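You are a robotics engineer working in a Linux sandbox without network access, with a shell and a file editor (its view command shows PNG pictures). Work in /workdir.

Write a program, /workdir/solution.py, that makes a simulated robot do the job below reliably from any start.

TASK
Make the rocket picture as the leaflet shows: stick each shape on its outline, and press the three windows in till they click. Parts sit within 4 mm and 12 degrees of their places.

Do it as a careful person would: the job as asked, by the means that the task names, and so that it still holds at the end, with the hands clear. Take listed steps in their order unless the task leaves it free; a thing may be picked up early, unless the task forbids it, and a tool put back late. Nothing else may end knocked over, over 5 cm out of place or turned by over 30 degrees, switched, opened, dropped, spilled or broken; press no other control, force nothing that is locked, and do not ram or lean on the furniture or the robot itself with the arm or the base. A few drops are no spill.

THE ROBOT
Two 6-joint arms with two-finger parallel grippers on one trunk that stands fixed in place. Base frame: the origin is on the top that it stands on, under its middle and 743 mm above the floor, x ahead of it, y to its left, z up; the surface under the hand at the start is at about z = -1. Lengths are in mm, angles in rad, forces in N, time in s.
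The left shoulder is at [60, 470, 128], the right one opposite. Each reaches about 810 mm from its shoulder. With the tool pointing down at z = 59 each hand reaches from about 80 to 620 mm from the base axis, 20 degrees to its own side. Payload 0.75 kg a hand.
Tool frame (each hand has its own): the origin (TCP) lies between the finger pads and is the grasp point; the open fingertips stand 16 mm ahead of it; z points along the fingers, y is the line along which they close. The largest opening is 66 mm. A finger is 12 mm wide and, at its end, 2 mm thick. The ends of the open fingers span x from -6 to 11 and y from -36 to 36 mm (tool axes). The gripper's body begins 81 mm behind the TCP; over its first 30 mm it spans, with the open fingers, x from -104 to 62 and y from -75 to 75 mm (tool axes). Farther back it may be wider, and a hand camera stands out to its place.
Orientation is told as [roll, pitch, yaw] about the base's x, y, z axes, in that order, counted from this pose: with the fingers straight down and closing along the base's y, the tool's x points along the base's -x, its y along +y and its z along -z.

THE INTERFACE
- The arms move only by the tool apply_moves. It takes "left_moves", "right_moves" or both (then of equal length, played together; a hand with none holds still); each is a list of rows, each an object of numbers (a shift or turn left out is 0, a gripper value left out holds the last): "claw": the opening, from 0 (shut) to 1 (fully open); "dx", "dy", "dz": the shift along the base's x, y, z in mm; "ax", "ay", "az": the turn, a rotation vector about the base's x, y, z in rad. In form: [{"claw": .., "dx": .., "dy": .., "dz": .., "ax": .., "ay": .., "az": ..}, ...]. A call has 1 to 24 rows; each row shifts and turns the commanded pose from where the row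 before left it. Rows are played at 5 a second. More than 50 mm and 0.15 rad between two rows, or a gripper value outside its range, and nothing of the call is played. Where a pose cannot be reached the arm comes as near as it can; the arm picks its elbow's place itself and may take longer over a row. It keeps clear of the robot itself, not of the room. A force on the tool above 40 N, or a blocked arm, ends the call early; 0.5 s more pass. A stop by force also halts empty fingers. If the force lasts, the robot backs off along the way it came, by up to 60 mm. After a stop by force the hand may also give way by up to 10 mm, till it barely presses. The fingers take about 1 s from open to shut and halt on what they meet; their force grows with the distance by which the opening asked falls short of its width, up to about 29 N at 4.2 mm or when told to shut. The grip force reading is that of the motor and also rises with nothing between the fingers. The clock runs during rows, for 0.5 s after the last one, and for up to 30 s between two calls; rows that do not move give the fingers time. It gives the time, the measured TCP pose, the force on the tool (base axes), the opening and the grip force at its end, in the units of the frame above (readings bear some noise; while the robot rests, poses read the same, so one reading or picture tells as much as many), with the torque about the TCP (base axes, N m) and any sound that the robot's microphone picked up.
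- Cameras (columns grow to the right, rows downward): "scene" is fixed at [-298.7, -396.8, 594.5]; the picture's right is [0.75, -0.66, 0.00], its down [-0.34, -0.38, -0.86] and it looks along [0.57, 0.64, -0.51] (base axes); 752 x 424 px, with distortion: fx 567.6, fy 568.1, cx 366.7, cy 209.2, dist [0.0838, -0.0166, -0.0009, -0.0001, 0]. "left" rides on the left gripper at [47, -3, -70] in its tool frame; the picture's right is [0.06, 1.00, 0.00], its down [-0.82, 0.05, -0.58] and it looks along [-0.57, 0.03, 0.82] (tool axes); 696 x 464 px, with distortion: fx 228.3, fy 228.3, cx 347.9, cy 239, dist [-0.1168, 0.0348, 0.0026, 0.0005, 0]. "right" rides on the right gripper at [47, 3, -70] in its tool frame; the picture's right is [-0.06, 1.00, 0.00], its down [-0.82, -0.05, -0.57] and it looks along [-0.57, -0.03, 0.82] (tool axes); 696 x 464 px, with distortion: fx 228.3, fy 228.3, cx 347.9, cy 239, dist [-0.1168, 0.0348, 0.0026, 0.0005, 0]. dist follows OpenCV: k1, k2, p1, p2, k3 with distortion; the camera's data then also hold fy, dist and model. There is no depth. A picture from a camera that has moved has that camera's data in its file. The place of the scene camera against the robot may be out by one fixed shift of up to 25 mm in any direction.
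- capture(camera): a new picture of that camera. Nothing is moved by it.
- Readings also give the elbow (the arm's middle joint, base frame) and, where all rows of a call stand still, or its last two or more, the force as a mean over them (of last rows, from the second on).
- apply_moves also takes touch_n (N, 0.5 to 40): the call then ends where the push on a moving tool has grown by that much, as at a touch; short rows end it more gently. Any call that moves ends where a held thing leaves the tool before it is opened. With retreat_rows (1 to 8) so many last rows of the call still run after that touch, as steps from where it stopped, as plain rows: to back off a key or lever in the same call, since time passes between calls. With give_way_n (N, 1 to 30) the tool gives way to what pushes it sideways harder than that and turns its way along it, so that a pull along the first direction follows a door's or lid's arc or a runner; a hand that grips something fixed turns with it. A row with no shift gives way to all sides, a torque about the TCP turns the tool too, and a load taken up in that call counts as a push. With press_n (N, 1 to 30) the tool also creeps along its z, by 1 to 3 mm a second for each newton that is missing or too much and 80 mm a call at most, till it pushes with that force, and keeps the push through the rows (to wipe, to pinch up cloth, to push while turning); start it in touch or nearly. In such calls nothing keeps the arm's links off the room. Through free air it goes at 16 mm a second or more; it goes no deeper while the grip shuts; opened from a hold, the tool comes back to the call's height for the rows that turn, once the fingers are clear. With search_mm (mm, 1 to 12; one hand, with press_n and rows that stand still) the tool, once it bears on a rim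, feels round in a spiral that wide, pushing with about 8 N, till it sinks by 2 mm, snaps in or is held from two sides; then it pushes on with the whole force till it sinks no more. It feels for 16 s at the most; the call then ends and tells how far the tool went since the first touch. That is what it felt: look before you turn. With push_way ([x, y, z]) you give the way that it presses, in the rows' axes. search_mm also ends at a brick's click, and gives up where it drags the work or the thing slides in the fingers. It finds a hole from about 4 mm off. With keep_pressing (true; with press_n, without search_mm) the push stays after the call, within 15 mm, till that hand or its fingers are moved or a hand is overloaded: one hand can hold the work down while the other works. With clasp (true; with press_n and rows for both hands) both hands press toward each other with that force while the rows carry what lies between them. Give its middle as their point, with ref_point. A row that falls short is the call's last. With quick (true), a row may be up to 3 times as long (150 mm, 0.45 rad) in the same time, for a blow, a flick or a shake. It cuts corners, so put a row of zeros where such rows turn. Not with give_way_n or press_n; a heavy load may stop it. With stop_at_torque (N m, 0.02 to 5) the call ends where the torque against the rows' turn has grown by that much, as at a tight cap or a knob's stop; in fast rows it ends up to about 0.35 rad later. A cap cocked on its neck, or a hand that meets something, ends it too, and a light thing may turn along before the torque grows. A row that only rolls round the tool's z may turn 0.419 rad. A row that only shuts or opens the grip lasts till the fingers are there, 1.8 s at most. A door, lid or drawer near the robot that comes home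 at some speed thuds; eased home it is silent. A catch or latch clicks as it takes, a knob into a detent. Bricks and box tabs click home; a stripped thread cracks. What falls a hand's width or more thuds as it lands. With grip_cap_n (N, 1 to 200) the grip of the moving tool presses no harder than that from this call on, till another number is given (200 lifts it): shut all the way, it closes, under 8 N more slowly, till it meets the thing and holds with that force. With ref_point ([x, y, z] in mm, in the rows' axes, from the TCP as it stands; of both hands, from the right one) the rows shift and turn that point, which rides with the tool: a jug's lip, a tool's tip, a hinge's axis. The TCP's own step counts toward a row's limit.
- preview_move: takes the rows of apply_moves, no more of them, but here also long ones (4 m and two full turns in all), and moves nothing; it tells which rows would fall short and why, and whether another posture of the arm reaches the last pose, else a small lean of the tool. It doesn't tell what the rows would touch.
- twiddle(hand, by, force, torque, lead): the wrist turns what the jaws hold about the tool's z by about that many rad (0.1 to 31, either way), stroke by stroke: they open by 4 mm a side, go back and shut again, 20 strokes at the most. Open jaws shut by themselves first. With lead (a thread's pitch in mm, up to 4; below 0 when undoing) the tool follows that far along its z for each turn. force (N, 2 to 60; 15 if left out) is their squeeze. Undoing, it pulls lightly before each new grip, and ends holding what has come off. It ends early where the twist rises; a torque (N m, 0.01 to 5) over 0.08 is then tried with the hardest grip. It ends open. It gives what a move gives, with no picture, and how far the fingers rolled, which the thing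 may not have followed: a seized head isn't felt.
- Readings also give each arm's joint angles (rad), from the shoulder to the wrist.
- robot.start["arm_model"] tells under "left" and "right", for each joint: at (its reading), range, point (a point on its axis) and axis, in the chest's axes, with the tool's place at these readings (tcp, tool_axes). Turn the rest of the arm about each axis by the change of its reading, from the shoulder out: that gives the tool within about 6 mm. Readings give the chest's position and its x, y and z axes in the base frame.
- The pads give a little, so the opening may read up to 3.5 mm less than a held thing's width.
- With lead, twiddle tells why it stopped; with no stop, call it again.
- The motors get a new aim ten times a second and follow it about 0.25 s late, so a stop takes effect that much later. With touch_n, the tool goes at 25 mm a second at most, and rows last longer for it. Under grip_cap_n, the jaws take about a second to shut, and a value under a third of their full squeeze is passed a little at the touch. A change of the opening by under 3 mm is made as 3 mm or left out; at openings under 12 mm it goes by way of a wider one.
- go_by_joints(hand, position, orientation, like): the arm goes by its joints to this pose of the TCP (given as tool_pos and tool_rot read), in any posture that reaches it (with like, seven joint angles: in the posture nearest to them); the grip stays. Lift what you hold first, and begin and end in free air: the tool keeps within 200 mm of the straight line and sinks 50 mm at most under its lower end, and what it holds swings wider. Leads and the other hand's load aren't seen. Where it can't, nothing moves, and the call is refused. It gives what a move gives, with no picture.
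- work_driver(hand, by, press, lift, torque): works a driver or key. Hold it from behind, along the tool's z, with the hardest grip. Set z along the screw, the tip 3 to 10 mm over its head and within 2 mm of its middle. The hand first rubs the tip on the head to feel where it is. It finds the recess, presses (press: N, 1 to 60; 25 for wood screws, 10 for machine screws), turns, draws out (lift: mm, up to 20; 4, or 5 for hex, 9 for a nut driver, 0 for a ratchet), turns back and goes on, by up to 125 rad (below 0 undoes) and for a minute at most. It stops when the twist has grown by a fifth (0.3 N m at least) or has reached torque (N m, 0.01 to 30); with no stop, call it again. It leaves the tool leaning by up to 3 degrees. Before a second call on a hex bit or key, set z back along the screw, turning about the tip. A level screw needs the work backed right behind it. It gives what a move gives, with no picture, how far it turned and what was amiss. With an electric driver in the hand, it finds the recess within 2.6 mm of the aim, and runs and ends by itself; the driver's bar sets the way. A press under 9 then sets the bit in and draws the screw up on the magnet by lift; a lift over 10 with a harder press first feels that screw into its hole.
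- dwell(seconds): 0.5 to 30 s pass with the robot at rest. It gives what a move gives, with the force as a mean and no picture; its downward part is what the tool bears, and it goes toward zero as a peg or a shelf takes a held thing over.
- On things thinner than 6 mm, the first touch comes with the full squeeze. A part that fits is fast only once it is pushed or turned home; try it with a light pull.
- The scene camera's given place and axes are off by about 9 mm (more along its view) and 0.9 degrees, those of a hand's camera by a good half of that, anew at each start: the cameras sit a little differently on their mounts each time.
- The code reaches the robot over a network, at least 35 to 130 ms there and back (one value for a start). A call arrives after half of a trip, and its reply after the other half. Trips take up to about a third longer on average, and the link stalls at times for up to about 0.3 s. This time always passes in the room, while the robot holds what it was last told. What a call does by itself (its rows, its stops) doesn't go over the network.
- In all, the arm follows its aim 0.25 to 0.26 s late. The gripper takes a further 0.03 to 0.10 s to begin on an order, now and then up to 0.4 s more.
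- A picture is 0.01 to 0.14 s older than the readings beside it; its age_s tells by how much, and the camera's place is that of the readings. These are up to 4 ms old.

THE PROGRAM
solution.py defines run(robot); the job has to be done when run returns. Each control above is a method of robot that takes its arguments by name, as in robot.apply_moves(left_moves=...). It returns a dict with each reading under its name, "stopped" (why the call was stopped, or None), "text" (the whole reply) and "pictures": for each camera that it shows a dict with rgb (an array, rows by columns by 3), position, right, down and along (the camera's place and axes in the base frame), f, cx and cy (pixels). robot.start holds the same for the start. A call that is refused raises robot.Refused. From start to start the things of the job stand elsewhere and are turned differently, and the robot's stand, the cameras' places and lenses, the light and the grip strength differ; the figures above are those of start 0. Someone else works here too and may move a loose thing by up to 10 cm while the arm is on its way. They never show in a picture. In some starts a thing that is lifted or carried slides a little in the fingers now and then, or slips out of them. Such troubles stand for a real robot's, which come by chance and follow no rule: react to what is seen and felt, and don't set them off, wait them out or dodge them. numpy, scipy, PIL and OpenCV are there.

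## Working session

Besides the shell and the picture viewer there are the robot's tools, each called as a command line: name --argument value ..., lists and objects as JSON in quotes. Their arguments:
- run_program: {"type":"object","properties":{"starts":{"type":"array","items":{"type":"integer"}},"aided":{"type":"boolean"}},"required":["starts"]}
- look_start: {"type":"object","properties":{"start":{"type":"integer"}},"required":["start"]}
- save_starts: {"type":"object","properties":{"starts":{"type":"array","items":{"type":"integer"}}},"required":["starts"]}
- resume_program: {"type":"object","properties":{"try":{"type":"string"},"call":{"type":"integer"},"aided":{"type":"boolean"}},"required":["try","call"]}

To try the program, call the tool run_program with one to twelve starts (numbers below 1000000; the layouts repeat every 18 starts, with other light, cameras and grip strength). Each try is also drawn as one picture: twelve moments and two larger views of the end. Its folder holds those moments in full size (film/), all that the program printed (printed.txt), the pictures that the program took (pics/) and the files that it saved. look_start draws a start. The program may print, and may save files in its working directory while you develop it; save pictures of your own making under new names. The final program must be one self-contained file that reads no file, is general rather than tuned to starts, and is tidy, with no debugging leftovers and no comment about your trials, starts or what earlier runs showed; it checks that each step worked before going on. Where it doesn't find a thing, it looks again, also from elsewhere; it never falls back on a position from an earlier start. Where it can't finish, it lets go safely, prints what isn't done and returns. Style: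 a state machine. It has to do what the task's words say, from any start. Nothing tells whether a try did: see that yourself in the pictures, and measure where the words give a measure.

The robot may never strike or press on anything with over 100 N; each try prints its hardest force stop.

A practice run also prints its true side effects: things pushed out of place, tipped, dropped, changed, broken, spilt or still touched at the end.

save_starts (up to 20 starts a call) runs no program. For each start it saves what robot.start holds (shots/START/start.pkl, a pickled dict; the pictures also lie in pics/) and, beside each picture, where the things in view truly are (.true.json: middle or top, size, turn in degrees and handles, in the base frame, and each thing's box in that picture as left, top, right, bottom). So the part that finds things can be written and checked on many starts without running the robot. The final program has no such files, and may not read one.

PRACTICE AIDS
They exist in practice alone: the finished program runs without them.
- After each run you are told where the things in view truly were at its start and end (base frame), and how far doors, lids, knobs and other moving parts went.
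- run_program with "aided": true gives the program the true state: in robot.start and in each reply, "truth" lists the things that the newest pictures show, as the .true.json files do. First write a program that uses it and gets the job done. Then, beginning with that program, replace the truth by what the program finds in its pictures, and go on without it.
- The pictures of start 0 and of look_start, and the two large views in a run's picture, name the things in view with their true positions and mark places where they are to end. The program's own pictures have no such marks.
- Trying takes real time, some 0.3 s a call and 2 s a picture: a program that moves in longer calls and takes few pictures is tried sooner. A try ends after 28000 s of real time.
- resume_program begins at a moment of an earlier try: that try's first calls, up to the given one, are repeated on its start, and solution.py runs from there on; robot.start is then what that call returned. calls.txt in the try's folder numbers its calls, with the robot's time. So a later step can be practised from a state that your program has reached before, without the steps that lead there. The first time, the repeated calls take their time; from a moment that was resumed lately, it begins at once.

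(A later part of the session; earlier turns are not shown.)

View /workdir/tmp/a.png

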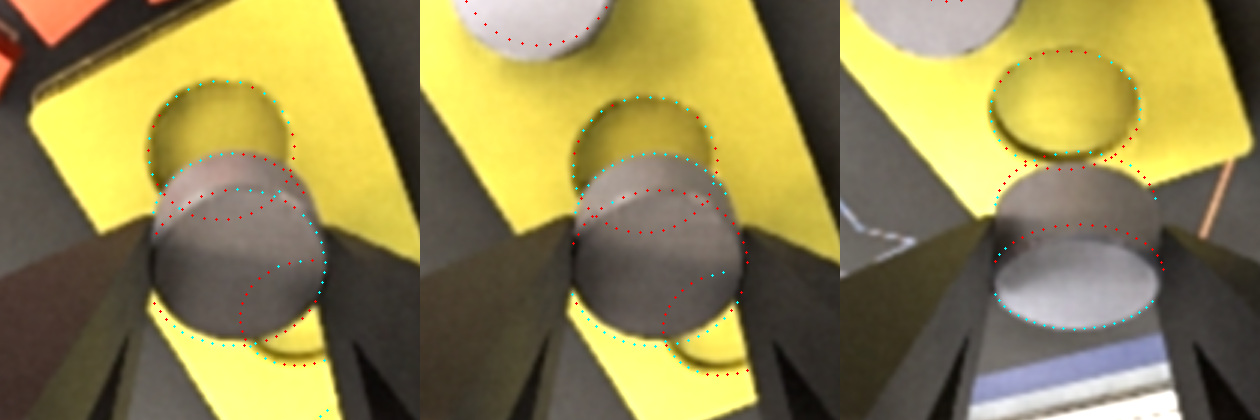

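```bash
cd /workdir && ls && ls src tmp runs && wc -l src/*.py && cat build.sh dg.sh
```

```text
__pycache__
build.sh
dg.sh
pics
runs
shots
solution.py
src
start0
tmp
runs:
002_start7
003_start7
004_start14
004_start7
005_start11
006_start1
006_start11
006_start13
007_start18
008_start19
008_start20
008_start21
008_start24
008_start25
008_start26
008_start28
008_start32
008_start33
008_start34
008_start35
008_start36
009_start18
010_start18
011_start18
012_start18
013_start18
014_start18

src:
1_geometry.py
2_kit.py
3_vision.py
4_arm.py
5_scene.py
6_plan.py
7_job.py
dev.py
kin0.py

tmp:
a.png
a.py
all.txt
b.py
b2.py
b3.py
b4.py
b5.py
board.npy
c1.py
claw14.pkl
claw7.pkl
d0.py
d1.py
d2.py
d3.py
d4.py
e1.py
e2.py
e3.py
e4.py
e5.py
e6.py
e7.py
f1.py
fing.pkl
geo.py
lay.png
lay.py
lib.py
m_left0.png
m_left1.png
m_left2.png
m_right0.png
m_right1.png
m_right2.png
m_scene0.png
m_scene1.png
m_scene2.png
mo.py
mont.py
off.py
p1.py
p14.pkl
p7.pkl
plot.py
polys.pkl
q1.py
q14.pkl
q2.py
q3.py
q4.py
q5.py
q6.py
q7.pkl
q7.py
tr0.py
trk.py
  114 src/1_geometry.py
   59 src/2_kit.py
  414 src/3_vision.py
  204 src/4_arm.py
  124 src/5_scene.py
  159 src/6_plan.py
  400 src/7_job.py
   41 src/dev.py
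   69 src/kin0.py
 1584 total
#!/bin/bash
cd /workdir
if [ "$1" = final ]; then cat src/[1-9]*.py > solution.py; else cat src/[1-9]*.py "$@" src/dev.py > solution.py; fi
cat src/[1-9]*.py > tmp/lib.py
python3 -m py_compile solution.py
#!/bin/bash
# dg.sh dir pattern
grep -E "$2" $1/dbg.txt | cut -c1-220 | sed 's/  */ /g'
```

```bash
cd /workdir && cat src/1_*.py src/2_*.py
```

```text
"""Builds the rocket picture: flames, body, windows, nose and stars, in the leaflet's order.

Lengths are in mm, angles in rad and forces in N. Poses are 4 x 4 matrices. The frame of a part has its
origin on the part's underside; the board's frame has its origin in the middle of the printed face.
"""
from dataclasses import dataclass
from enum import Enum, auto

import cv2
import numpy as np
from scipy.optimize import least_squares
from scipy.spatial.transform import Rotation
from scipy.stats import theilslopes

inv = np.linalg.inv
norm = np.linalg.norm


# ---------------------------------------------------------------------------------------------- geometry

def shift(x=0.0, y=0.0, z=0.0):
    pose = np.eye(4)
    pose[:3, 3] = x, y, z
    return pose


def turn(x=0.0, y=0.0, z=0.0):
    """The pose that turns by this rotation vector."""
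    pose = np.eye(4)
    pose[:3, :3] = cv2.Rodrigues(np.array([x, y, z], float))[0]
    return pose


def pose_of(vector):
    return shift(*vector[:3]) @ turn(*vector[3:])


def vector_of(pose):
    return np.r_[pose[:3, 3], Rotation.from_matrix(pose[:3, :3]).as_rotvec()]


def step_between(start, end):
    """Shift and rotation vector, in base axes, that lead from one pose to another."""
    return np.r_[end[:3, 3] - start[:3, 3], Rotation.from_matrix(end[:3, :3] @ start[:3, :3].T).as_rotvec()]


def stepped(pose, step):
    moved = turn(*step[3:]) @ pose
    moved[:3, 3] = pose[:3, 3] + step[:3]
    return moved


def carry(pose, points):
    return points @ pose[:3, :3].T + pose[:3, 3]


def heading(pose):
    return np.arctan2(pose[1, 0] - pose[0, 1], pose[0, 0] + pose[1, 1])


def levelled(pose):
    return shift(*pose[:3, 3]) @ turn(z=heading(pose))


def slant(pose):
    return np.arccos(np.clip(pose[2, 2], -1, 1))


def wrapped(angle, period=2 * np.pi):
    return (angle + period / 2) % period - period / 2


def lifted(points, z=0.0):
    return np.column_stack([points, np.full(len(points), float(z))])


def apart(first, second):
    """Level distance between two poses."""
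    return norm(first[:2, 3] - second[:2, 3])


def polygon_distance(polygon, points):
    """Distance of each point from the polygon, below zero inside it."""
    edge = np.roll(polygon, -1, 0) - polygon
    rel = points[:, None, :2] - polygon
    along = np.clip((rel * edge).sum(2) / (edge * edge).sum(1), 0, 1)
    distance = norm(rel - along[..., None] * edge, axis=2).min(1)
    spans = (rel[..., 1] < 0) != (rel[..., 1] < edge[:, 1])
    beside = (edge[:, 0] * rel[..., 1] - edge[:, 1] * rel[..., 0]) * edge[:, 1] > 0
    return np.where((spans & beside).sum(1) % 2, -distance, distance)


def along_polygon(polygon, spacing, margin=0.0):
    """Points along the polygon's sides, that far from its corners, and the sides' directions there."""
    points, directions = [], []
    for start, end in zip(polygon, np.roll(polygon, -1, 0)):
        length = norm(end - start)
        used = max(length - 2 * margin, 0)
        count = max(1, round(used / spacing))
        for k in range(count):
            points.append((start + end) / 2 + (end - start) / length * used * ((k + 0.5) / count - 0.5))
            directions.append((end - start) / length)
    return np.array(points), np.array(directions)


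def ring(radii, count):
    angles = np.pi / 2 + 2 * np.pi * np.arange(count) / count
    return np.resize(radii, count)[:, None] * np.column_stack([np.cos(angles), np.sin(angles)])


def rectangle(width, length):
    return np.array([[-1, -1], [1, -1], [1, 1], [-1, 1]]) * [width / 2, length / 2]


# ----------------------------------------------------------------------------------------------- the kit

@dataclass(eq=False)
class Kind:
    """A sort of part: a prism that is gripped along its x axis."""
    name: str
    outline: np.ndarray
    symmetry: int
    hues: tuple = None
    height: float = 10.0
    grip_points: tuple = ((0, 0, 3),)
    grip_width: float = 0.0

    @property
    def radius(self):
        return norm(self.outline, axis=1).max()

    @property
    def twins(self):
        """The turns that leave the part as it is."""
        return [turn(z=2 * np.pi * k / self.symmetry) for k in range(self.symmetry)]

    @property
    def tint(self):
        """Weights of red, green and blue that tell the part from what it lies on."""
        if self.hues is None:
            return np.array([1.3, -1.6, 1.3])
        return 0.8 * np.cos(np.radians(np.mean(self.hues) - np.array([0, 120, 240])))


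def star_kind(colour, hues):
    return Kind(f"{colour} star", ring([19, 9.6], 10) @ [[0, -1], [1, 0]], 5, hues,
                grip_points=((3.2, 0, 3),), grip_width=31.7)


FLAME = Kind("flame", np.array([[-6.5, 26], [-6.5, -5.2], [0, -26], [6.5, -5.2], [6.5, 26]]), 1, (-5, 25),
             grip_points=((0, 2, 3), (0, 10, 4)), grip_width=13)
BODY = Kind("body", rectangle(54, 120), 2, (47, 75), grip_points=((0, 0, 3), (0, 20, 3), (0, -20, 3)), grip_width=54)
WINDOW = Kind("window", ring([12], 24), 12, height=13, grip_points=((0, 0, 6),), grip_width=24)
NOSE = Kind("nose", np.array([[-27, -15.33], [27, -15.33], [0, 30.67]]), 1, (-5, 25),
            grip_points=((0, -13.5, 4),), grip_width=54)
STARS = {star_kind("pink", (310, 357)): (70, -24), star_kind("green", (95, 170)): (-70, 12),
         star_kind("blue", (190, 221)): (68, 66), star_kind("gold", (33, 56)): (-68, 98)}
KINDS = [FLAME, BODY, WINDOW, NOSE, *STARS]

BOARD = rectangle(200, 270)
BOARD_THICKNESS = 4.0
MAT_THICKNESS = 1.6
SLAB = Kind("board", BOARD, 2, height=BOARD_THICKNESS)
BODY_PLACE = shift(y=8)
OUTLINES = ([(FLAME, shift(x, -59) @ turn(z=np.radians(angle)) @ shift(y=-26))
             for x, angle in ((-9.5, -9), (9.5, 9), (-28.5, -27), (28.5, 27))]
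            + [(BODY, BODY_PLACE), (NOSE, shift(y=85.33))]
            + [(kind, shift(*place) @ turn(z=np.pi / 2)) for kind, place in STARS.items()])
SOCKETS = (-38.0, 0.0, 38.0)
SOCKET_RADIUS = 12.7
SOCKET_DEPTH = 3.0
```

```bash
cd /workdir && cat src/3_*.py
```

```text
# ------------------------------------------------------------------------------------------------ vision

BRIGHTER = np.full(3, 0.58)
MAT_HUES, WOOD_HUES = (222, 250), (27, 42)

# A finger's blade and root as half-spaces (a, b, c, d) with a x + b y + c z <= d, in tool axes with y counted
# outward from the inner face of the fingertip, and the edges that outline the blade in the hand's camera.
FINGER_SOLIDS = [np.array([[0, 0, 1, 16.4], [1, 0, 0.21, 12.0], [-1, 0, 0.362, 7.8], [0, -1, -0.101, -1.3],
                           [0, 1, 0.42, 9.8]]),
                 np.array([[0, 0, 1, -26], [1, 0, 0.21, 12.5], [-1, 0, 0, 40], [0, -1, 0, -5], [0, 1, 0, 42]])]
FINGER_EDGES = np.array([[[14.0, 14.0, -12], [8.6, 3.2, 14]], [[6.0, 0, 16], [0.5, 0, 16]],
                         [[-2.3, 0.2, 14], [-22.5, 5.9, -42]]])


def camera_pose(data):
    left, _, right = np.linalg.svd(np.array([data["right"], data["down"], data["along"]]).T)
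    pose = shift(*data["position"])
    pose[:3, :3] = left @ right
    return pose


def sample(image, pixels, mode=cv2.INTER_LINEAR):
    return cv2.remap(image, pixels.astype(np.float32), None, mode, borderMode=cv2.BORDER_REPLICATE)


class Picture:
    """A picture of a hand's camera, with the state of the arm when it was taken."""

    def __init__(self, data, arm):
        self.data, self.arm = data, arm
        self.raw = cv2.GaussianBlur(np.asarray(data["rgb"], np.float32), (0, 0), 0.7)
        self.read_joints = arm.inverse(camera_pose(data) @ inv(arm.drawn_mount))
        self.opening = float(arm.read("opening"))
        self.refresh()

    def refresh(self):
        """Takes over the arm's present calibration."""
        self.rgb = self.raw * self.arm.gains
        self.tool = self.arm.forward(self.read_joints + self.arm.zero)
        self.camera = self.tool @ self.arm.mount

    def project(self, points):
        local = (points - self.camera[:3, 3]) @ self.camera[:3, :3]
        depth = np.maximum(local[..., 2], 1e-3)
        x, y = np.clip(local[..., 0] / depth, -3, 3), np.clip(local[..., 1] / depth, -3, 3)
        k1, k2, p1, p2, k3 = self.data.get("dist", np.zeros(5))
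        square = x * x + y * y
        radial = 1 + square * (k1 + square * (k2 + square * k3))
        across = x * radial + 2 * p1 * x * y + p2 * (square + 2 * x * x)
        down = y * radial + 2 * p2 * x * y + p1 * (square + 2 * y * y)
        return np.stack([self.data["f"] * across + self.data["cx"],
                         self.data.get("fy", self.data["f"]) * down + self.data["cy"]], -1)

    def frames(self, pixels):
        return ((pixels > 3) & (pixels < np.array(self.raw.shape[1::-1]) - 4)).all(-1)

    def shows(self, points):
        """Which points lie in the picture and not behind a finger."""
        shown = self.frames(self.project(points))
        rays = carry(inv(self.tool), points[shown]) - self.arm.mount[:3, 3]
        free = np.ones(len(rays), bool)
        for mirror in ([1, 1, 1], [1, -1, 1]):
            eye = self.arm.mount[:3, 3] * mirror - [0, self.opening / 2, 0]
            for solid in FINGER_SOLIDS:
                rate = solid[:, :3] @ (rays * mirror).T + 1e-9
                crossing = (solid[:, 3] - solid[:, :3] @ eye)[:, None] / rate
                free &= np.where(rate < 0, crossing, 0).max(0) >= np.where(rate > 0, crossing, 1).min(0)
        shown[shown] = free
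        return shown

    def from_above(self, grid):
        """The picture as it lies on the grid's plane, and where it shows that plane."""
        return sample(self.rgb, self.project(grid.points)), self.shows(grid.points)


class Grid:
    """A level raster: its columns run along x and its rows along y."""

    def __init__(self, low, high, z, cell):
        self.low, self.cell = np.array(low, float), cell
        x, y = np.meshgrid(np.arange(low[0], high[0], cell), np.arange(low[1], high[1], cell))
        self.points = np.stack([x, y, np.full(x.shape, float(z))], -1)

    def place(self, cells):
        return self.low + np.array(cells) * self.cell


def grid_round(place, half, z, cell):
    return Grid(np.array(place[:2]) - half, np.array(place[:2]) + half + cell / 2, z, cell)


def table_grid(z, cell):
    return Grid((-100, -520), (640, 720), z, cell)


def coloured(rgb, hues, saturation=0.33, value=45):
    hsv = cv2.cvtColor(rgb, cv2.COLOR_RGB2HSV)
    return ((hsv[..., 0] - hues[0]) % 360 < hues[1] - hues[0]) & (hsv[..., 1] > saturation) & (hsv[..., 2] > value)


def marks(points, directions, tint=(0, 0, 0), line=False):
    """Rows of features to look for: point, direction, tint, and whether it is a thin line or an edge.

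    An edge has more of the tint on its left as the camera sees it; without a tint any change of colour counts.
    """
    return np.column_stack([points, directions, np.tile([*tint, line], (len(points), 1))])


def moved_marks(pose, rows):
    return np.column_stack([carry(pose, rows[:, :3]), rows[:, 3:6] @ pose[:3, :3].T, rows[:, 6:]])


def behind_prism(kind, pose, eye, points, margin):
    """Which points a part at this pose hides from the eye."""
    eye, points = carry(inv(pose), eye), carry(inv(pose), points)
    hidden = np.zeros(len(points), bool)
    for z in np.linspace(0, kind.height, 4):
        crossing = points + (eye - points) * ((z - points[:, 2:]) / (eye[2] - points[:, 2:]))
        near = (points[:, 2] < z + 0.5) & (norm(crossing[:, :2], axis=1) < kind.radius + margin)
        hidden[near] |= polygon_distance(kind.outline, crossing[near]) < margin
    return hidden


def part_marks(picture, kind, pose):
    """The edges of a part that face the camera, in the part's frame."""
    eye = carry(inv(pose), picture.camera[:3, 3])
    flat, ways = along_polygon(kind.outline, 2, {BODY: 5, WINDOW: 0}.get(kind, 1.5))
    top, bottom, directions = lifted(flat, kind.height), lifted(flat), lifted(ways)
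    facing = ((eye[:2] - flat) * ways[:, ::-1] * [1, -1]).sum(1) > 0
    pixels = picture.project(carry(pose, top))
    along = picture.project(carry(pose, top + directions)) - pixels
    wall = picture.project(carry(pose, bottom)) - pixels
    wide = abs(along[:, 0] * wall[:, 1] - along[:, 1] * wall[:, 0]) > 3 * norm(along, axis=1)
    open_foot = facing & ~behind_prism(kind, np.eye(4), eye, bottom, -0.2)
    rows = [marks(top[~facing], directions[~facing], kind.tint),
            marks(top[facing & wide], directions[facing & wide], BRIGHTER),
            marks(bottom[open_foot], directions[open_foot], kind.tint * (kind is not WINDOW))]
    return np.vstack(rows)


def print_marks():
    rows = []
    for kind, place in OUTLINES:
        flat, ways = along_polygon(kind.outline, 2.5, 5 if kind is BODY else 2)
        rows.append(moved_marks(place, marks(lifted(flat), lifted(ways), BRIGHTER, line=True)))
    rows = np.vstack(rows)
    seam = (abs(rows[:, 1] - 69) < 2) & (abs(rows[:, 0]) < 28)
    return rows[~seam]


PRINT_MARKS = print_marks()
SOCKET_MARKS = np.vstack([marks(lifted(ring([SOCKET_RADIUS], 36) + [0, y], BODY.height),
                                lifted(ring([1], 36) @ [[0, -1], [1, 0]]), BRIGHTER) for y in SOCKETS])


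def board_marks(picture, pose):
    """The board's print, and its rim, which is darker in blue than the mat or the table."""
    eye = carry(inv(pose), picture.camera[:3, 3])
    flat, ways = along_polygon(BOARD, 5, 8)
    facing = ((eye[:2] - flat) * ways[:, ::-1] * [1, -1]).sum(1) > 0
    rim = marks(np.column_stack([flat, -BOARD_THICKNESS * facing]), lifted(ways), (0, 0, -1))
    return np.vstack([PRINT_MARKS, rim])


@dataclass
class Fit:
    """Where a thing was found, how many of its features in view lie there, and their share."""
    pose: np.ndarray
    count: int = 0
    share: float = 0.0
    misfit: float = np.inf
    information: np.ndarray = None


def find_marks(picture, rows, reach):
    """Looks for features across their direction. Gives which were found, where, and the normals."""
    pixels = picture.project(rows[:, :3])
    along = picture.project(rows[:, :3] + 0.2 * rows[:, 3:6]) - pixels
    normals = along[:, ::-1] * [-1, 1] / (norm(along, axis=1, keepdims=True) + 1e-9)
    offsets = np.arange(-reach - 3, reach + 3.1, 0.5)
    spots = pixels[:, None] + offsets[:, None] * normals[:, None]
    side = normals[:, None, ::-1] * [-1, 1]
    profile = (sample(picture.rgb, spots + side, cv2.INTER_CUBIC) + sample(picture.rgb, spots - side, cv2.INTER_CUBIC)) / 2
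    tint, line = rows[:, None, 6:9], rows[:, 9:] > 0
    fall = profile[:, 3:-7] - profile[:, 7:-3]
    level = (profile * tint).sum(2)
    ridge = level[:, 5:-5] - (level[:, :-10] + level[:, 10:]) / 2
    strength = np.where(line, ridge, np.where(tint.any(2), (fall * tint).sum(2), norm(fall, axis=2)))
    before, peak, after = strength[:, :-2], strength[:, 1:-1], strength[:, 2:]
    offsets = offsets[6:-6]
    lopsided = line & (abs(level[:, :-10] - level[:, 10:]) > 1.5 * ridge)[:, 1:-1]
    merit = np.where((peak >= before) & (peak > after) & (peak > np.where(line, 9, 5)) & ~lopsided,
                     np.sqrt(abs(peak)) * np.exp(-(offsets / reach) ** 2), 0)
    best = np.arange(len(rows)), merit.argmax(1)
    bend = np.maximum(2 * peak[best] - before[best] - after[best], 1e-6)
    distance = offsets[best[1]] + 0.25 * (after[best] - before[best]) / bend
    return merit[best] > 0, pixels + normals * distance[:, None], normals


def fit_pose(picture, marks_at, guess, spread, reaches=(6, 4, 3, 2), pivot=np.eye(4), others=(), masked=True):
    """Moves a pose until its features lie on those of the picture.

    spread is how far the guess may be off (shift and turn, in the axes of the pivot, which rides on the thing);
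    others are the kinds and poses of parts that may hide it.
    """
    prior = np.diag(1 / np.square(spread))
    probes = np.array([0.01, 0.01, 0.01, 1e-4, 1e-4, 1e-4])
    change, back = np.zeros(6), inv(pivot)

    def pose_at(vector):
        return guess @ pivot @ pose_of(vector) @ back

    for reach in reaches:
        local = marks_at(pose_at(change))
        rows = moved_marks(pose_at(change), local)
        shown = picture.shows(rows[:, :3]) if masked else picture.frames(picture.project(rows[:, :3]))
        for kind, pose in others:
            shown &= ~behind_prism(kind, pose, picture.camera[:3, 3], rows[:, :3], 2.5)
        if shown.sum() < 8:
            return Fit(guess)
        found, spots, normals = find_marks(picture, rows[shown], reach)
        if found.sum() < 8:
            return Fit(guess)
        points, spots, normals = local[shown][found, :3], spots[found], normals[found]
        gaps = np.array([((spots - picture.project(carry(pose_at(change + probe), points))) * normals).sum(1)
                         for probe in (np.zeros(6), *np.diag(probes))])
        slopes, gap = (gaps[0] - gaps[1:]).T / probes, gaps[0]
        for scale in reach * np.array([0.6, 0.4, 0.3, 0.25, 0.25]):
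            weights = 1 / (1 + (gap / scale) ** 2) ** 2 / (0.6 * reach) ** 2
            information = slopes.T @ (slopes * weights[:, None])
            step = np.linalg.solve(information + prior, slopes.T @ (weights * gaps[0]) - prior @ change)
            gap = gaps[0] - slopes @ step
        change = change + step
    close = int((abs(gap) < 1).sum())
    return Fit(pose_at(change), close, close / shown.sum(), np.mean(np.minimum(gap ** 2, 0.5)), information)


def fit_mount(pictures):
    """The camera's pose in the tool's frame, from the outline of the open fingers in several pictures."""
    picture = Picture(pictures[0].data, pictures[0].arm)
    brightest = np.max([each.rgb.max(2) for each in pictures], 0)
    picture.rgb = np.dstack([brightest] * 3)
    rows = []
    for side in (1, -1):
        for start, end in (FINGER_EDGES + [0, picture.opening / 2, 0]) * [1, side, 1]:
            count = round(norm(end - start) / 3) + 6
            way = (end - start) / norm(end - start) * side
            rows.append(marks(np.linspace(start, end, count), np.tile(way, (count, 1)), -BRIGHTER))
    rows = np.vstack(rows)
    shifts = np.mgrid[-21:22:1.5, -18:19:1.5, -21:22:1.5].reshape(3, -1).T
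    pixels = picture.project(carry(picture.tool, rows[:, :3] + shifts[:, None]))
    along = picture.project(carry(picture.tool, rows[:, :3] + rows[:, 3:6] + shifts[:, None])) - pixels
    outward = 5 * along[..., ::-1] * [-1, 1] / norm(along, axis=2, keepdims=True).clip(1e-9)
    level = np.log(cv2.GaussianBlur(brightest, (0, 0), 2) + 10)
    contrast = (sample(level, pixels + outward) - sample(level, pixels - outward)).clip(-0.8, 0.8).mean(1)
    fit = fit_pose(picture, lambda pose: rows, picture.tool @ shift(*shifts[contrast.argmax()]),
                   [5, 5, 5, 0.008, 0.008, 0.008], (10, 6, 4, 2, 2), picture.arm.mount, masked=False)
    return inv(fit.pose) @ picture.camera, fit.share


def grey_gains(pictures):
    """Gains for red, green and blue that make the table grey."""
    grid = Grid((20, -330), (430, 480), 0, 5)
    colours = np.vstack([rgb[shown] for rgb, shown in (picture.from_above(grid) for picture in pictures)])
    pale = colours[(colours.min(1) > 0.6 * colours.max(1)) & (colours.max(1) < 250)]
    table = np.median(pale[pale.mean(1) > 0.7 * np.percentile(pale.mean(1), 90)], 0)
    return table.mean() / table


def search_board(picture, z):
    """Finds the board anywhere in a picture by its print, even where the camera's pose is some degrees off."""
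    grey = picture.rgb.mean(2)
    ground = cv2.morphologyEx(grey, cv2.MORPH_OPEN, np.ones((7, 7)))
    lines = np.clip((grey - ground - 6) / 15, 0, 1) * (cv2.dilate(ground, np.ones((7, 7))) < 125)
    grid = table_grid(z, 1.5)
    plan = sample(lines.astype(np.float32), picture.project(grid.points)) * picture.shows(grid.points)
    plan = cv2.GaussianBlur(plan, (0, 0), 2)[::2, ::2]
    half, matches = 45, []
    for angle in np.radians(np.arange(0, 360, 4)):
        cells = np.round(carry(turn(z=angle), PRINT_MARKS[:, :3])[:, :2] / 3).astype(int) + half
        pattern = np.zeros((2 * half + 1, 2 * half + 1), np.float32)
        np.add.at(pattern, (cells[:, 1], cells[:, 0]), 1)
        pattern = cv2.GaussianBlur(pattern, (0, 0), 1) - cv2.GaussianBlur(pattern, (0, 0), 4)
        _, score, _, cell = cv2.minMaxLoc(cv2.filter2D(plan, -1, pattern, borderType=cv2.BORDER_CONSTANT))
        matches.append((score, angle, *grid.place(2 * np.array(cell))))
    fits = [fit_pose(picture, lambda pose: PRINT_MARKS, shift(x, y, z) @ turn(z=angle),
                     [30, 30, 25, 0.08, 0.08, 0.1], (10, 8, 6, 4, 3, 2, 2))
            for _, angle, x, y in sorted(matches, reverse=True)[:4]]
    return max(fits, key=lambda fit: fit.count)


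def calibrate(arms, sightings):
    """Sets the joints' zeros so that all sightings agree on one level board. Gives its pose and the misfits.

    A sighting is a picture, the board's pose in that camera, and the information on that pose.
    """
    floor = np.diag(np.square([0.8, 0.8, 1.0, 0.003, 0.003, 0.002]))
    whiteners = [np.linalg.cholesky(inv(floor + inv(information) / 2)).T for _, _, information in sightings]
    zero_spread = np.tile(np.radians([1, 1, 1, 2.5, 2.5, 2.5]), len(arms))

    def board_of(values):
        return shift(*values[:3]) @ turn(z=values[3])

    def misfits(values):
        zeros = dict(zip(arms, values[4:].reshape(-1, 6)))
        return np.array([whitener @ vector_of(
            inv(picture.arm.forward(picture.read_joints + zeros[picture.arm]) @ picture.arm.mount @ seen)
            @ board_of(values)) for (picture, seen, _), whitener in zip(sightings, whiteners)])

    last = sightings[-1][0].camera @ sightings[-1][1]
    values = np.concatenate([last[:3, 3], [heading(last)], *[arm.zero for arm in arms]])
    for loss in ("linear", "cauchy"):
        values = least_squares(lambda v: np.r_[misfits(v).ravel(), v[4:] / zero_spread, v[2] / 5], values,
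                               x_scale="jac", loss=loss, f_scale=3, max_nfev=30).x
    for arm, zero in zip(arms, values[4:].reshape(-1, 6)):
        arm.zero = zero
    return board_of(values), norm(misfits(values), axis=1)


def silhouette(kind, angle, eye, grid):
    """The cells of the grid that a part in its middle covers, its walls included. The grid lies on its top."""
    top = carry(turn(z=angle), lifted(kind.outline))[:, :2] + grid.points[..., :2].mean((0, 1))
    to_foot = (eye[:2] - top) * kind.height / (eye[2] - grid.points[0, 0, 2] + kind.height)
    mask = np.zeros(grid.points.shape[:2], np.uint8)
    for share in np.linspace(0, 1, 5):
        corners = (top + share * to_foot - grid.low) / grid.cell
        cv2.fillPoly(mask, [np.round(16 * corners).astype(np.int32)], 1, shift=4)
    return mask


def match_shape(picture, kind, place, z):
    """The pose near a place at which the part's silhouette best covers its colour, and how well (1 at most)."""
    cell, matches = kind.radius / 20, []
    window, wide = (grid_round(place, cells * cell, z + kind.height, cell) for cells in (40, 52))
    rgb, shown = picture.from_above(wide)
    mask = (rgb.max(2) < 115) & ~coloured(rgb, MAT_HUES, 0.2) if kind is SLAB else coloured(rgb, kind.hues, 0.28)
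    votes = np.where(mask, 1, -1).astype(np.float32) * shown
    for angle in np.arange(0, 2 * np.pi / (3 if kind is NOSE else kind.symmetry), min(0.14, 8 / kind.radius)):
        inside = silhouette(kind, angle, picture.camera[:3, 3], window)
        border = cv2.dilate(inside, np.ones((9, 9))) - inside
        pattern = (inside / inside.sum() - border / border.sum()).astype(np.float32) / 2
        _, score, _, corner = cv2.minMaxLoc(cv2.matchTemplate(votes, pattern, cv2.TM_CCORR))
        matches.append((score, angle, *wide.place(np.array(corner) + 40)))
    score, angle, x, y = max(matches)
    return shift(x, y, z) @ turn(z=angle), score


def shape_guesses(picture, kind, grid, plan, z):
    """Rough poses for the patches of the part's colour that have its size and shape."""
    rgb, shown = plan
    _, _, stats, middles = cv2.connectedComponentsWithStats((coloured(rgb, kind.hues) & shown).astype(np.uint8))
    sizes = stats[1:, cv2.CC_STAT_AREA] * grid.cell ** 2 / cv2.contourArea(kind.outline.astype(np.float32))
    matches = [match_shape(picture, kind, grid.place(middle), z)
               for middle in middles[1:][(sizes > 0.5) & (sizes < 3)]]
    return [(pose, score) for pose, score in matches if score > 0.55]


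def disc_guesses(grid, plan, z):
    """Rough poses for the grey patches that are brighter than their surroundings all round a window's rim."""
    rgb, shown = plan
    level = cv2.GaussianBlur(rgb @ WINDOW.tint.astype(np.float32), (0, 0), 1)
    cells = np.stack(np.meshgrid(np.arange(level.shape[1]), np.arange(level.shape[0])), -1).astype(np.float32)
    score, top = np.zeros_like(level), []
    for way in ring([1 / grid.cell], 16).astype(np.float32):
        top.append(sample(level, cells + 9 * way))
        score += np.clip((top[-1] - sample(level, cells + 14.5 * way)) / 14, -1, 1) / 16
    score -= 2 * np.std(top + [level] * 4, 0) / (level.clip(0) + 1)
    score *= shown & (rgb.min(2) > 0.85 * rgb.max(2)) & (level > 90)
    peaks = (score > 0.6) & (score == cv2.dilate(score, np.ones((11, 11))))
    return [(shift(*grid.points[row, column, :2], z), score[row, column]) for row, column in np.argwhere(peaks)]


def fit_part(picture, kind, guess, spread, reaches=(6, 4, 3, 2), **options):
    spread = np.array(spread) * [1, 1, 1, 1, 1, 1e-3 if kind is WINDOW else 1]
    return fit_pose(picture, lambda pose: part_marks(picture, kind, pose), guess, spread, reaches, **options)


def find_parts(picture, grid, z, kinds=KINDS):
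    """The parts that lie at about this height on the grid, each as its kind, its fit and a score."""
    plan, found = picture.from_above(grid), []
    eye = picture.camera[:3, 3]
    plan[1][norm(grid.points[..., :2] - eye[:2], axis=2) > 1.5 * (eye[2] - z)] = False
    for kind in kinds:
        guesses = disc_guesses(grid, plan, z) if kind is WINDOW else shape_guesses(picture, kind, grid, plan, z)
        for guess, score in guesses:
            reach = max(2, round(800 / norm(guess[:3, 3] - eye)))
            twins = {NOSE: 3, FLAME: 2}.get(kind, 1)
            fits = [fit_part(picture, kind, guess @ turn(z=2 * np.pi * k / twins), [5, 5, 2, 0.02, 0.02, 0.2],
                             (reach, max(2, reach // 2), 2, 2)) for k in range(twins)]
            fit = max(fits, key=lambda each: each.share - each.misfit)
            if fit.share > 0.6:
                found.append((kind, fit, score * fit.share))
    return found


def apex_up(picture, pose):
    """The nose's pose with its tip, whose angle is a degree wider than the other two, the right way round."""
    eye, bearings = picture.camera[:3, 3], []
    for start, end in zip(NOSE.outline, np.roll(NOSE.outline, -1, 0)):
        side = marks(lifted(np.linspace(start, end, 54)[4:-4], NOSE.height),
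                     np.tile([*(end - start) / norm(end - start), 0], (46, 1)), NOSE.tint)
        rows = moved_marks(pose, side)
        found, spots, normals = find_marks(picture, rows, 4)
        found &= picture.shows(rows[:, :3])
        pixels = picture.project(rows[:, :3])
        inward = picture.project(rows[:, :3] + np.cross([0, 0, 1], rows[:, 3:6])) - pixels
        offsets = ((spots - pixels) * normals).sum(1) / (inward * normals).sum(1)
        slope = theilslopes(offsets[found], (rows[:, :3] @ rows[0, 3:6])[found])[0] if found.sum() > 10 else 0
        bearings.append(np.arctan2(*(end - start)[::-1]) + slope)
    angles = np.pi - wrapped(np.roll(bearings, -2) - np.roll(bearings, -1))
    dbg("  apex", np.degrees(angles), np.degrees(np.arctan2(norm((eye - pose[:3, 3])[:2]), eye[2] - pose[2, 3])))
    return pose @ turn(z=2 * np.pi / 3 * angles.argmax())
```

```bash
cd /workdir && cat src/4_*.py src/5_*.py
```

```text
# -------------------------------------------------------------------------------------------------- arms

DOWN = np.diag([-1.0, 1.0, -1.0, 1.0])
FULL_OPENING = 66.0
TOOL_IN_WRIST = np.array([[0.0, 0, 1], [0, 1, 0], [-1, 0, 0]])
ROW_KEYS = ("dx", "dy", "dz", "ax", "ay", "az")
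ROWS_PER_CALL = 24
FINGERTIPS = shift(3.3, 0, 16)
JOINT_RANGES = np.array([[-3.05, -3.19, 0.0, -3.05, 0.2, -3.05], [3.05, -0.155, 2.91, 3.05, 2.199, 3.05]])
JOINT_STIFFNESS = np.array([240, 240, 270, 70, 70, 30]) * 1000.0
FINE_JOINTS = [1, 3, 4, 5]


class Blocked(Exception):
    """A move ended early or fell short."""


def fingertips(tool):
    return (tool @ FINGERTIPS)[:3, 3]


class Arm:
    """One arm: its kinematics, its calibration, and moves that allow for sag and friction."""

    def __init__(self, robot, side):
        self.robot, self.side = robot, side
        self.sign = 1 if side == "left" else -1
        model = robot.start["arm_model"][side]
        points = np.array(model["point"])
        self.shoulder = points[1] + [0, 0, robot.start["chest position"][2]]
        self.upper, self.fore = norm(points[3] - points[1]), norm(points[5] - points[3])
        self.hand = norm(model["tcp"] - points[5])
        self.reply = robot.start
        self.aim = self.reading()
        self.drawn_mount = inv(self.reading()) @ camera_pose(robot.start["pictures"][side])
        self.mount = self.drawn_mount
        self.zero, self.load = np.zeros(6), np.zeros(6)
        self.sounds = []
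        self.gains = np.ones(3, np.float32)
        self.home = shift(330, 430 * self.sign, 170) @ DOWN

    def chain(self, joints):
        """The tool's pose, a point on each joint's axis, and the axes."""
        frame, point, points, axes = np.eye(3), self.shoulder, [], []
        for angle, axis, length in zip(joints, (2, 1, 1, 0, 1, 0), (0, self.upper, self.fore, 0, 0, self.hand)):
            points.append(point)
            axes.append(frame[:, axis])
            frame = frame @ cv2.Rodrigues(np.eye(3)[axis] * angle)[0]
            point = point + length * frame[:, 0]
        pose = shift(*point)
        pose[:3, :3] = frame @ TOOL_IN_WRIST
        return pose, np.array(points), np.array(axes)

    def forward(self, joints):
        return self.chain(joints)[0]

    def jacobian(self, joints):
        """How the fingertips shift and turn with each joint."""
        pose, points, axes = self.chain(joints)
        return np.vstack([np.cross(axes, fingertips(pose) - points).T, axes.T])

    def inverse(self, pose):
        """Joint angles with the elbow up; for a pose out of reach the arm is stretched toward it."""
        wrist = pose[:3, 3] - self.hand * pose[:3, 2] - self.shoulder
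        cosine = np.clip((wrist @ wrist - self.upper ** 2 - self.fore ** 2) / (2 * self.upper * self.fore), -1, 1)
        waist, elbow = np.arctan2(wrist[1], wrist[0]), np.arccos(cosine)
        shoulder = (-np.arctan2(wrist[2], norm(wrist[:2]))
                    - np.arctan2(self.fore * np.sin(elbow), self.upper + self.fore * cosine))
        rest = (turn(z=waist) @ turn(y=shoulder + elbow))[:3, :3].T @ pose[:3, :3] @ TOOL_IN_WRIST.T
        return np.array([waist, shoulder, elbow, np.arctan2(rest[1, 0], -rest[2, 0]),
                         np.arccos(np.clip(rest[0, 0], -1, 1)), np.arctan2(rest[0, 1], rest[0, 2])])

    def read(self, name):
        return np.array(self.reply[f"{self.side}_{name}"])

    def reading(self):
        pose = shift(*self.read("tool_pos"))
        pose[:3, :3] = Rotation.from_euler("xyz", self.read("tool_rot")).as_matrix()
        return pose @ DOWN

    def joints(self):
        return self.inverse(self.reading()) + self.zero

    def pose(self):
        return self.forward(self.joints())

    def lag(self, joints, way):
        """How far the motors' aim has to lead joints that move this way (-1 to 1 each)."""
        reach = self.upper * np.cos(joints[1]) + self.fore * np.cos(joints[1] + joints[2]) - 200
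        sag = np.array([0, -5.5 - 0.058 * reach, -8.5, 0, -1, 0])
        friction = np.array([5.3, 6.5 + 0.025 * reach, 5.5, 1.5, 2.5, 4])
        return (sag + friction * way) / 1000

    def aim_for(self, joints, way):
        return self.forward(joints - self.zero + self.lag(joints, way))

    def play(self, aims, opening=None, **options):
        """Commands these poses, one a row, or in more rows where the step is too long for one."""
        rows = []
        for start, end in zip([self.aim] + aims, aims):
            step = step_between(start, end)
            count = int(max(norm(step[:3]) / 48, norm(step[3:]) / 0.145)) + 1
            rows += [dict(zip(ROW_KEYS, map(float, step / count))) for _ in range(count)]
        if opening is not None:
            rows[0]["claw"] = float(np.clip(opening / FULL_OPENING, 0, 1))
        for first in range(0, len(rows), ROWS_PER_CALL):
            self.reply = self.robot.apply_moves(**{f"{self.side}_moves": rows[first:first + ROWS_PER_CALL]}, **options)
            self.sounds.append(str(self.reply.get("heard", "")))
            if self.reply["stopped"]:
                self.aim = self.reading()
                raise Blocked(self.reply["stopped"])
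        self.aim = aims[-1]

    def follow(self, goals, speed=35.0, opening=None):
        """Goes through the joint angles at up to that many mm a row, and eases into the last."""
        aims, start = [], self.joints()
        for goal in goals:
            change = goal - start
            rates = [self.jacobian(start + change * share) @ change for share in (0, 0.5, 1)]
            count = int(max(max(norm(rate[:3]) / speed, norm(rate[3:]) / 0.12) for rate in rates)) + 1
            shares = list(np.arange(1, count + 1) / count)
            if goal is goals[-1]:
                shares[-1:] = 1 - 0.4 / count, 1 - 0.12 / count, 1, 1
            aims += [self.aim_for(start + change * share, np.tanh(change / 0.003)) for share in shares]
            start = goal
        self.load = np.zeros(6)
        self.play(aims + [self.aim_for(start, 0)], opening)

    def descend(self, goal, tolerance, opening=None):
        """Comes straight down to a pose, and again with a corrected aim while the fingertips are farther off."""
        aim = goal
        for _ in range(3):
            self.follow([self.inverse(shift(z=11) @ aim), self.inverse(aim)], 5, opening)
            error = fingertips(goal) - fingertips(self.pose())
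            dbg("  descend", error)
            if norm(error) < tolerance:
                break
            aim = shift(*np.clip(0.7 * error, -2, 2)) @ aim
        if norm(error) > 4:
            raise Blocked("the hand is held up")

    def rise(self, height):
        self.follow([self.inverse(shift(z=height * share) @ self.pose()) for share in (0.05, 0.15, 0.3, 0.6, 1)], 20)

    def line_up(self, goal, tolerance):
        """Sets the wrist so that lowering the shoulder alone brings the fingertips to the goal.

        The joints stick in small moves, so each correction is made from a little way back.
        """
        trim = np.zeros(6)
        for attempt in range(7):
            joints, change = self.joints(), np.zeros(6)
            error = np.r_[fingertips(goal) - fingertips(self.pose()), step_between(self.pose(), goal)[5]]
            change[FINE_JOINTS] = np.linalg.solve(self.jacobian(joints)[np.ix_([0, 1, 2, 5], FINE_JOINTS)], error)
            change[1] = 0
            dbg("  line", (self.jacobian(joints) @ change)[:2])
            if norm((self.jacobian(joints) @ change)[:2]) < tolerance + 0.04 * attempt:
                return
            trim += 0.4 * change * (attempt > 0)
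            way = np.tanh(change / 0.001)
            self.play([self.aim_for(joints + change + trim - 0.01 * way * back, way * lead)
                       for back, lead in ((1, -1), (1, -1), (0.6, 1), (0.3, 1), (0.1, 1), (0, 1), (0, 1), (0, 0))])

    def lower(self, distance, force):
        """Lowers the shoulder, and bears straight down on what the tool meets. Tells how far it sank."""
        joints, height = self.joints(), fingertips(self.pose())[2]
        levers = -self.jacobian(joints)[2]
        start = self.inverse(self.aim)
        end = start - self.load
        end[1] = (joints - self.zero + self.lag(joints, np.sign(force)))[1] + distance / levers[1]
        self.load = force * levers / JOINT_STIFFNESS
        self.play([self.forward(start + (end + self.load - start) * share) for share in (0.3, 0.5, 0.7, 0.85, 1, 1, 1)])
        dbg("  lower", round(distance, 1), force, self.read("mean force"), fingertips(self.pose()) - fingertips(self.forward(joints)))
        return height - fingertips(self.pose())[2]

    def touch_down(self, goal):
        """Lowers the tool until it rests lightly on something at about the goal's height."""
        self.lower(fingertips(self.pose())[2] - fingertips(goal)[2], 2)
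        for _ in range(4):
            if self.lower(0, 4) < 0.8:
                break

    def bearing(self):
        """The force with which the tool presses down, after a move that ended at rest."""
        return self.read("mean force")[2]

    def set_fingers(self, opening, **options):
        self.play([self.aim] * 6, opening, **options)

    def holds(self, kind):
        return abs(self.read("opening") - kind.grip_width + 1) < 5 and self.read("finger_force") > 4

    def anchor(self):
        """Commands the pose that is read, so that the commanded pose is known. Needs free air."""
        pose = self.reading()
        try:
            self.reply = self.robot.go_by_joints(hand=self.side, position=self.read("tool_pos").tolist(),
                                                 orientation=self.read("tool_rot").tolist())
        except self.robot.Refused:
            dbg("  anchor refused")
            return
        self.aim = pose


# ------------------------------------------------------------------------------------------------- scene

LEAFLET_GAP, LEAFLET_LEAN, LEAFLET_HEIGHT = 10.0, 0.46, 275.0
TRAY_HEIGHT, TILE_HEIGHT, TILE_INSET = 12.0, 52.0, 8.0


@dataclass(eq=False)
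class Part:
    kind: Kind
    pose: np.ndarray
    score: float = 0.0


class Scene:
    """What is on the table: the board, the parts, and the things to keep clear of."""

    def __init__(self, board, pictures, arms):
        self.board = board
        self.floor = board[2, 3] - BOARD_THICKNESS - MAT_THICKNESS / 2
        self.loose, self.stuck = [], []
        grid = table_grid(self.floor, 3)
        plans = [picture.from_above(grid) for picture in pictures]

        def patches(hues, width):
            votes = sum(np.where(coloured(rgb, hues, 0.2), 1, -1) * shown for rgb, shown in plans)
            mask = cv2.morphologyEx((votes > 0).astype(np.uint8), cv2.MORPH_CLOSE, np.ones((5, 5)))
            cv2.fillPoly(mask, cv2.findContours(mask, cv2.RETR_EXTERNAL, cv2.CHAIN_APPROX_SIMPLE)[0], 1)
            mask = cv2.morphologyEx(mask, cv2.MORPH_OPEN, np.ones((width, width)))
            return [grid.place(cv2.convexHull(contour)[:, 0])
                    for contour in cv2.findContours(mask, cv2.RETR_EXTERNAL, cv2.CHAIN_APPROX_SIMPLE)[0]]

        mat = np.vstack(patches(MAT_HUES, 7) or [carry(board, lifted(BOARD))[:, :2]])
        self.mat = cv2.boxPoints(cv2.minAreaRect(mat.astype(np.float32))).astype(float)
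        sides = np.roll(self.mat, 1, 0) - self.mat
        self.ahead = max(sides / norm(sides, axis=1, keepdims=True), key=lambda way: way[0])
        self.blocks = [(ring([54], 16), 0, 68), (ring([37], 16), 0, 105)]
        for arm in arms:
            self.blocks += [(ring([72], 16) + arm.shoulder[:2], 0, 120),
                            (rectangle(400, 220) + arm.shoulder[:2] - [95, 0], 0, 14)]
        for tray in patches(WOOD_HUES, 15):
            self.blocks += [(tray, 0, TRAY_HEIGHT), (tray, TILE_INSET, TILE_HEIGHT)]

    def clearance(self, points):
        """How far each point is from the robot's mast and feet, the tray, and the leaflets behind the mat."""
        height = points[:, 2] - self.floor
        before = (self.mat @ self.ahead).max() + LEAFLET_GAP - points[:, :2] @ self.ahead
        gaps = [np.maximum(before * np.cos(LEAFLET_LEAN) + height * np.sin(LEAFLET_LEAN), height - LEAFLET_HEIGHT),
                np.hypot(points[:, 0] + 0.3 * (height - 70), points[:, 1]) - 27]
        gaps += [np.maximum(polygon_distance(polygon, points) + inset, height - top)
                 for polygon, inset, top in self.blocks]
        return np.min(gaps, 0)

    def parts(self, without=None):
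        """The kind and pose of each part, loose or stuck."""
        return ([(part.kind, part.pose) for part in self.loose if part is not without]
                + [(part.kind, self.board @ part.pose) for part in self.stuck if part is not without])

    def room(self, points, without):
        """The least level gap between these points and the board or the parts that reach up to them."""
        gap = 50.0
        for kind, pose in self.parts(without) + [(SLAB, self.board @ shift(z=-BOARD_THICKNESS))]:
            local = carry(inv(pose), points)
            near = (local[:, 2] < kind.height + 0.5) & (norm(local[:, :2], axis=1) < kind.radius + gap)
            if near.any():
                gap = min(gap, polygon_distance(kind.outline, local[near]).min())
        return gap

    def sightings(self, picture, grid, z, kinds):
        """The loose parts that a picture shows at about this height."""
        return [Part(kind, fit.pose, score) for kind, fit, score in find_parts(picture, grid, z, kinds)
                if self.clearance(fit.pose[None, :3, 3] + [0, 0, 20])[0] > 2
                and all(apart(fit.pose, self.board @ part.pose) > 12 for part in self.stuck if part.kind is kind)]

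    def update(self, picture, place):
        """Takes over the poses of the loose parts that a picture shows round a place. Gives those parts."""
        grid = grid_round(place[:2, 3], 150, place[2, 3] + WINDOW.height, 1.5)
        seen = self.sightings(picture, grid, place[2, 3], {part.kind for part in self.loose})
        pairs = [(part, new) for part in self.loose for new in seen if part.kind is new.kind
                 and apart(part.pose, new.pose) < (200 if new.score > 0.62 else 20)]
        matched = []
        for part, new in sorted(pairs, key=lambda pair: apart(pair[0].pose, pair[1].pose)):
            if part not in matched and all(apart(new.pose, other.pose) > 12 for other in matched):
                dbg("  seen", part.kind.name, vector_of(inv(part.pose) @ new.pose) * [1, 1, 1, 57, 57, 57], round(new.score, 2))
                part.pose = levelled(new.pose)
                matched.append(part)
        return matched

    def take_stock(self, pictures, wanted):
        """Finds the loose parts anew: of each kind as many as are wanted, those on which most pictures agree."""
        grid = table_grid(self.floor + WINDOW.height, 2)
        seen = [part for picture in pictures for part in self.sightings(picture, grid, self.floor, set(wanted))]
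        merged = []
        for part in sorted(seen, key=lambda each: -each.score):
            same = next((other for other in merged if apart(other.pose, part.pose) < 20), None)
            if same is None:
                merged.append(Part(part.kind, part.pose, part.score ** 4))
            elif same.kind is part.kind:
                same.score += part.score ** 4
        merged.sort(key=lambda part: -part.score)
        self.loose = [part for kind in KINDS
                      for part in [each for each in merged if each.kind is kind][:wanted.count(kind)]]
        for part in self.loose:
            part.pose = shift(*part.pose[:2, 3], self.ground(part.pose)) @ turn(z=heading(part.pose))

    def ground(self, pose):
        """The height of what lies under this place: board, mat or table."""
        place = pose[None, :3, 3]
        if polygon_distance(BOARD, carry(inv(self.board), place))[0] < 0:
            return self.board[2, 3]
        return self.floor - MAT_THICKNESS / 2 * np.clip(polygon_distance(self.mat, place)[0] / 10 - 1, -1, 1)

    def free_spots(self, part):
        """Level places with room for a part and the fingers round it."""
        spots = []
        for x in range(120, 461, 20):
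            for y in range(-300, 301, 20):
                point = np.array([[x, y, self.floor]])
                gap = min(self.room(point, part), self.clearance(point)[0],
                          abs(polygon_distance(self.mat, point)[0]) + 20)
                if gap > min(part.kind.radius, 32) + 12:
                    spots.append(shift(x, y, self.ground(shift(x, y))))
        return spots
```

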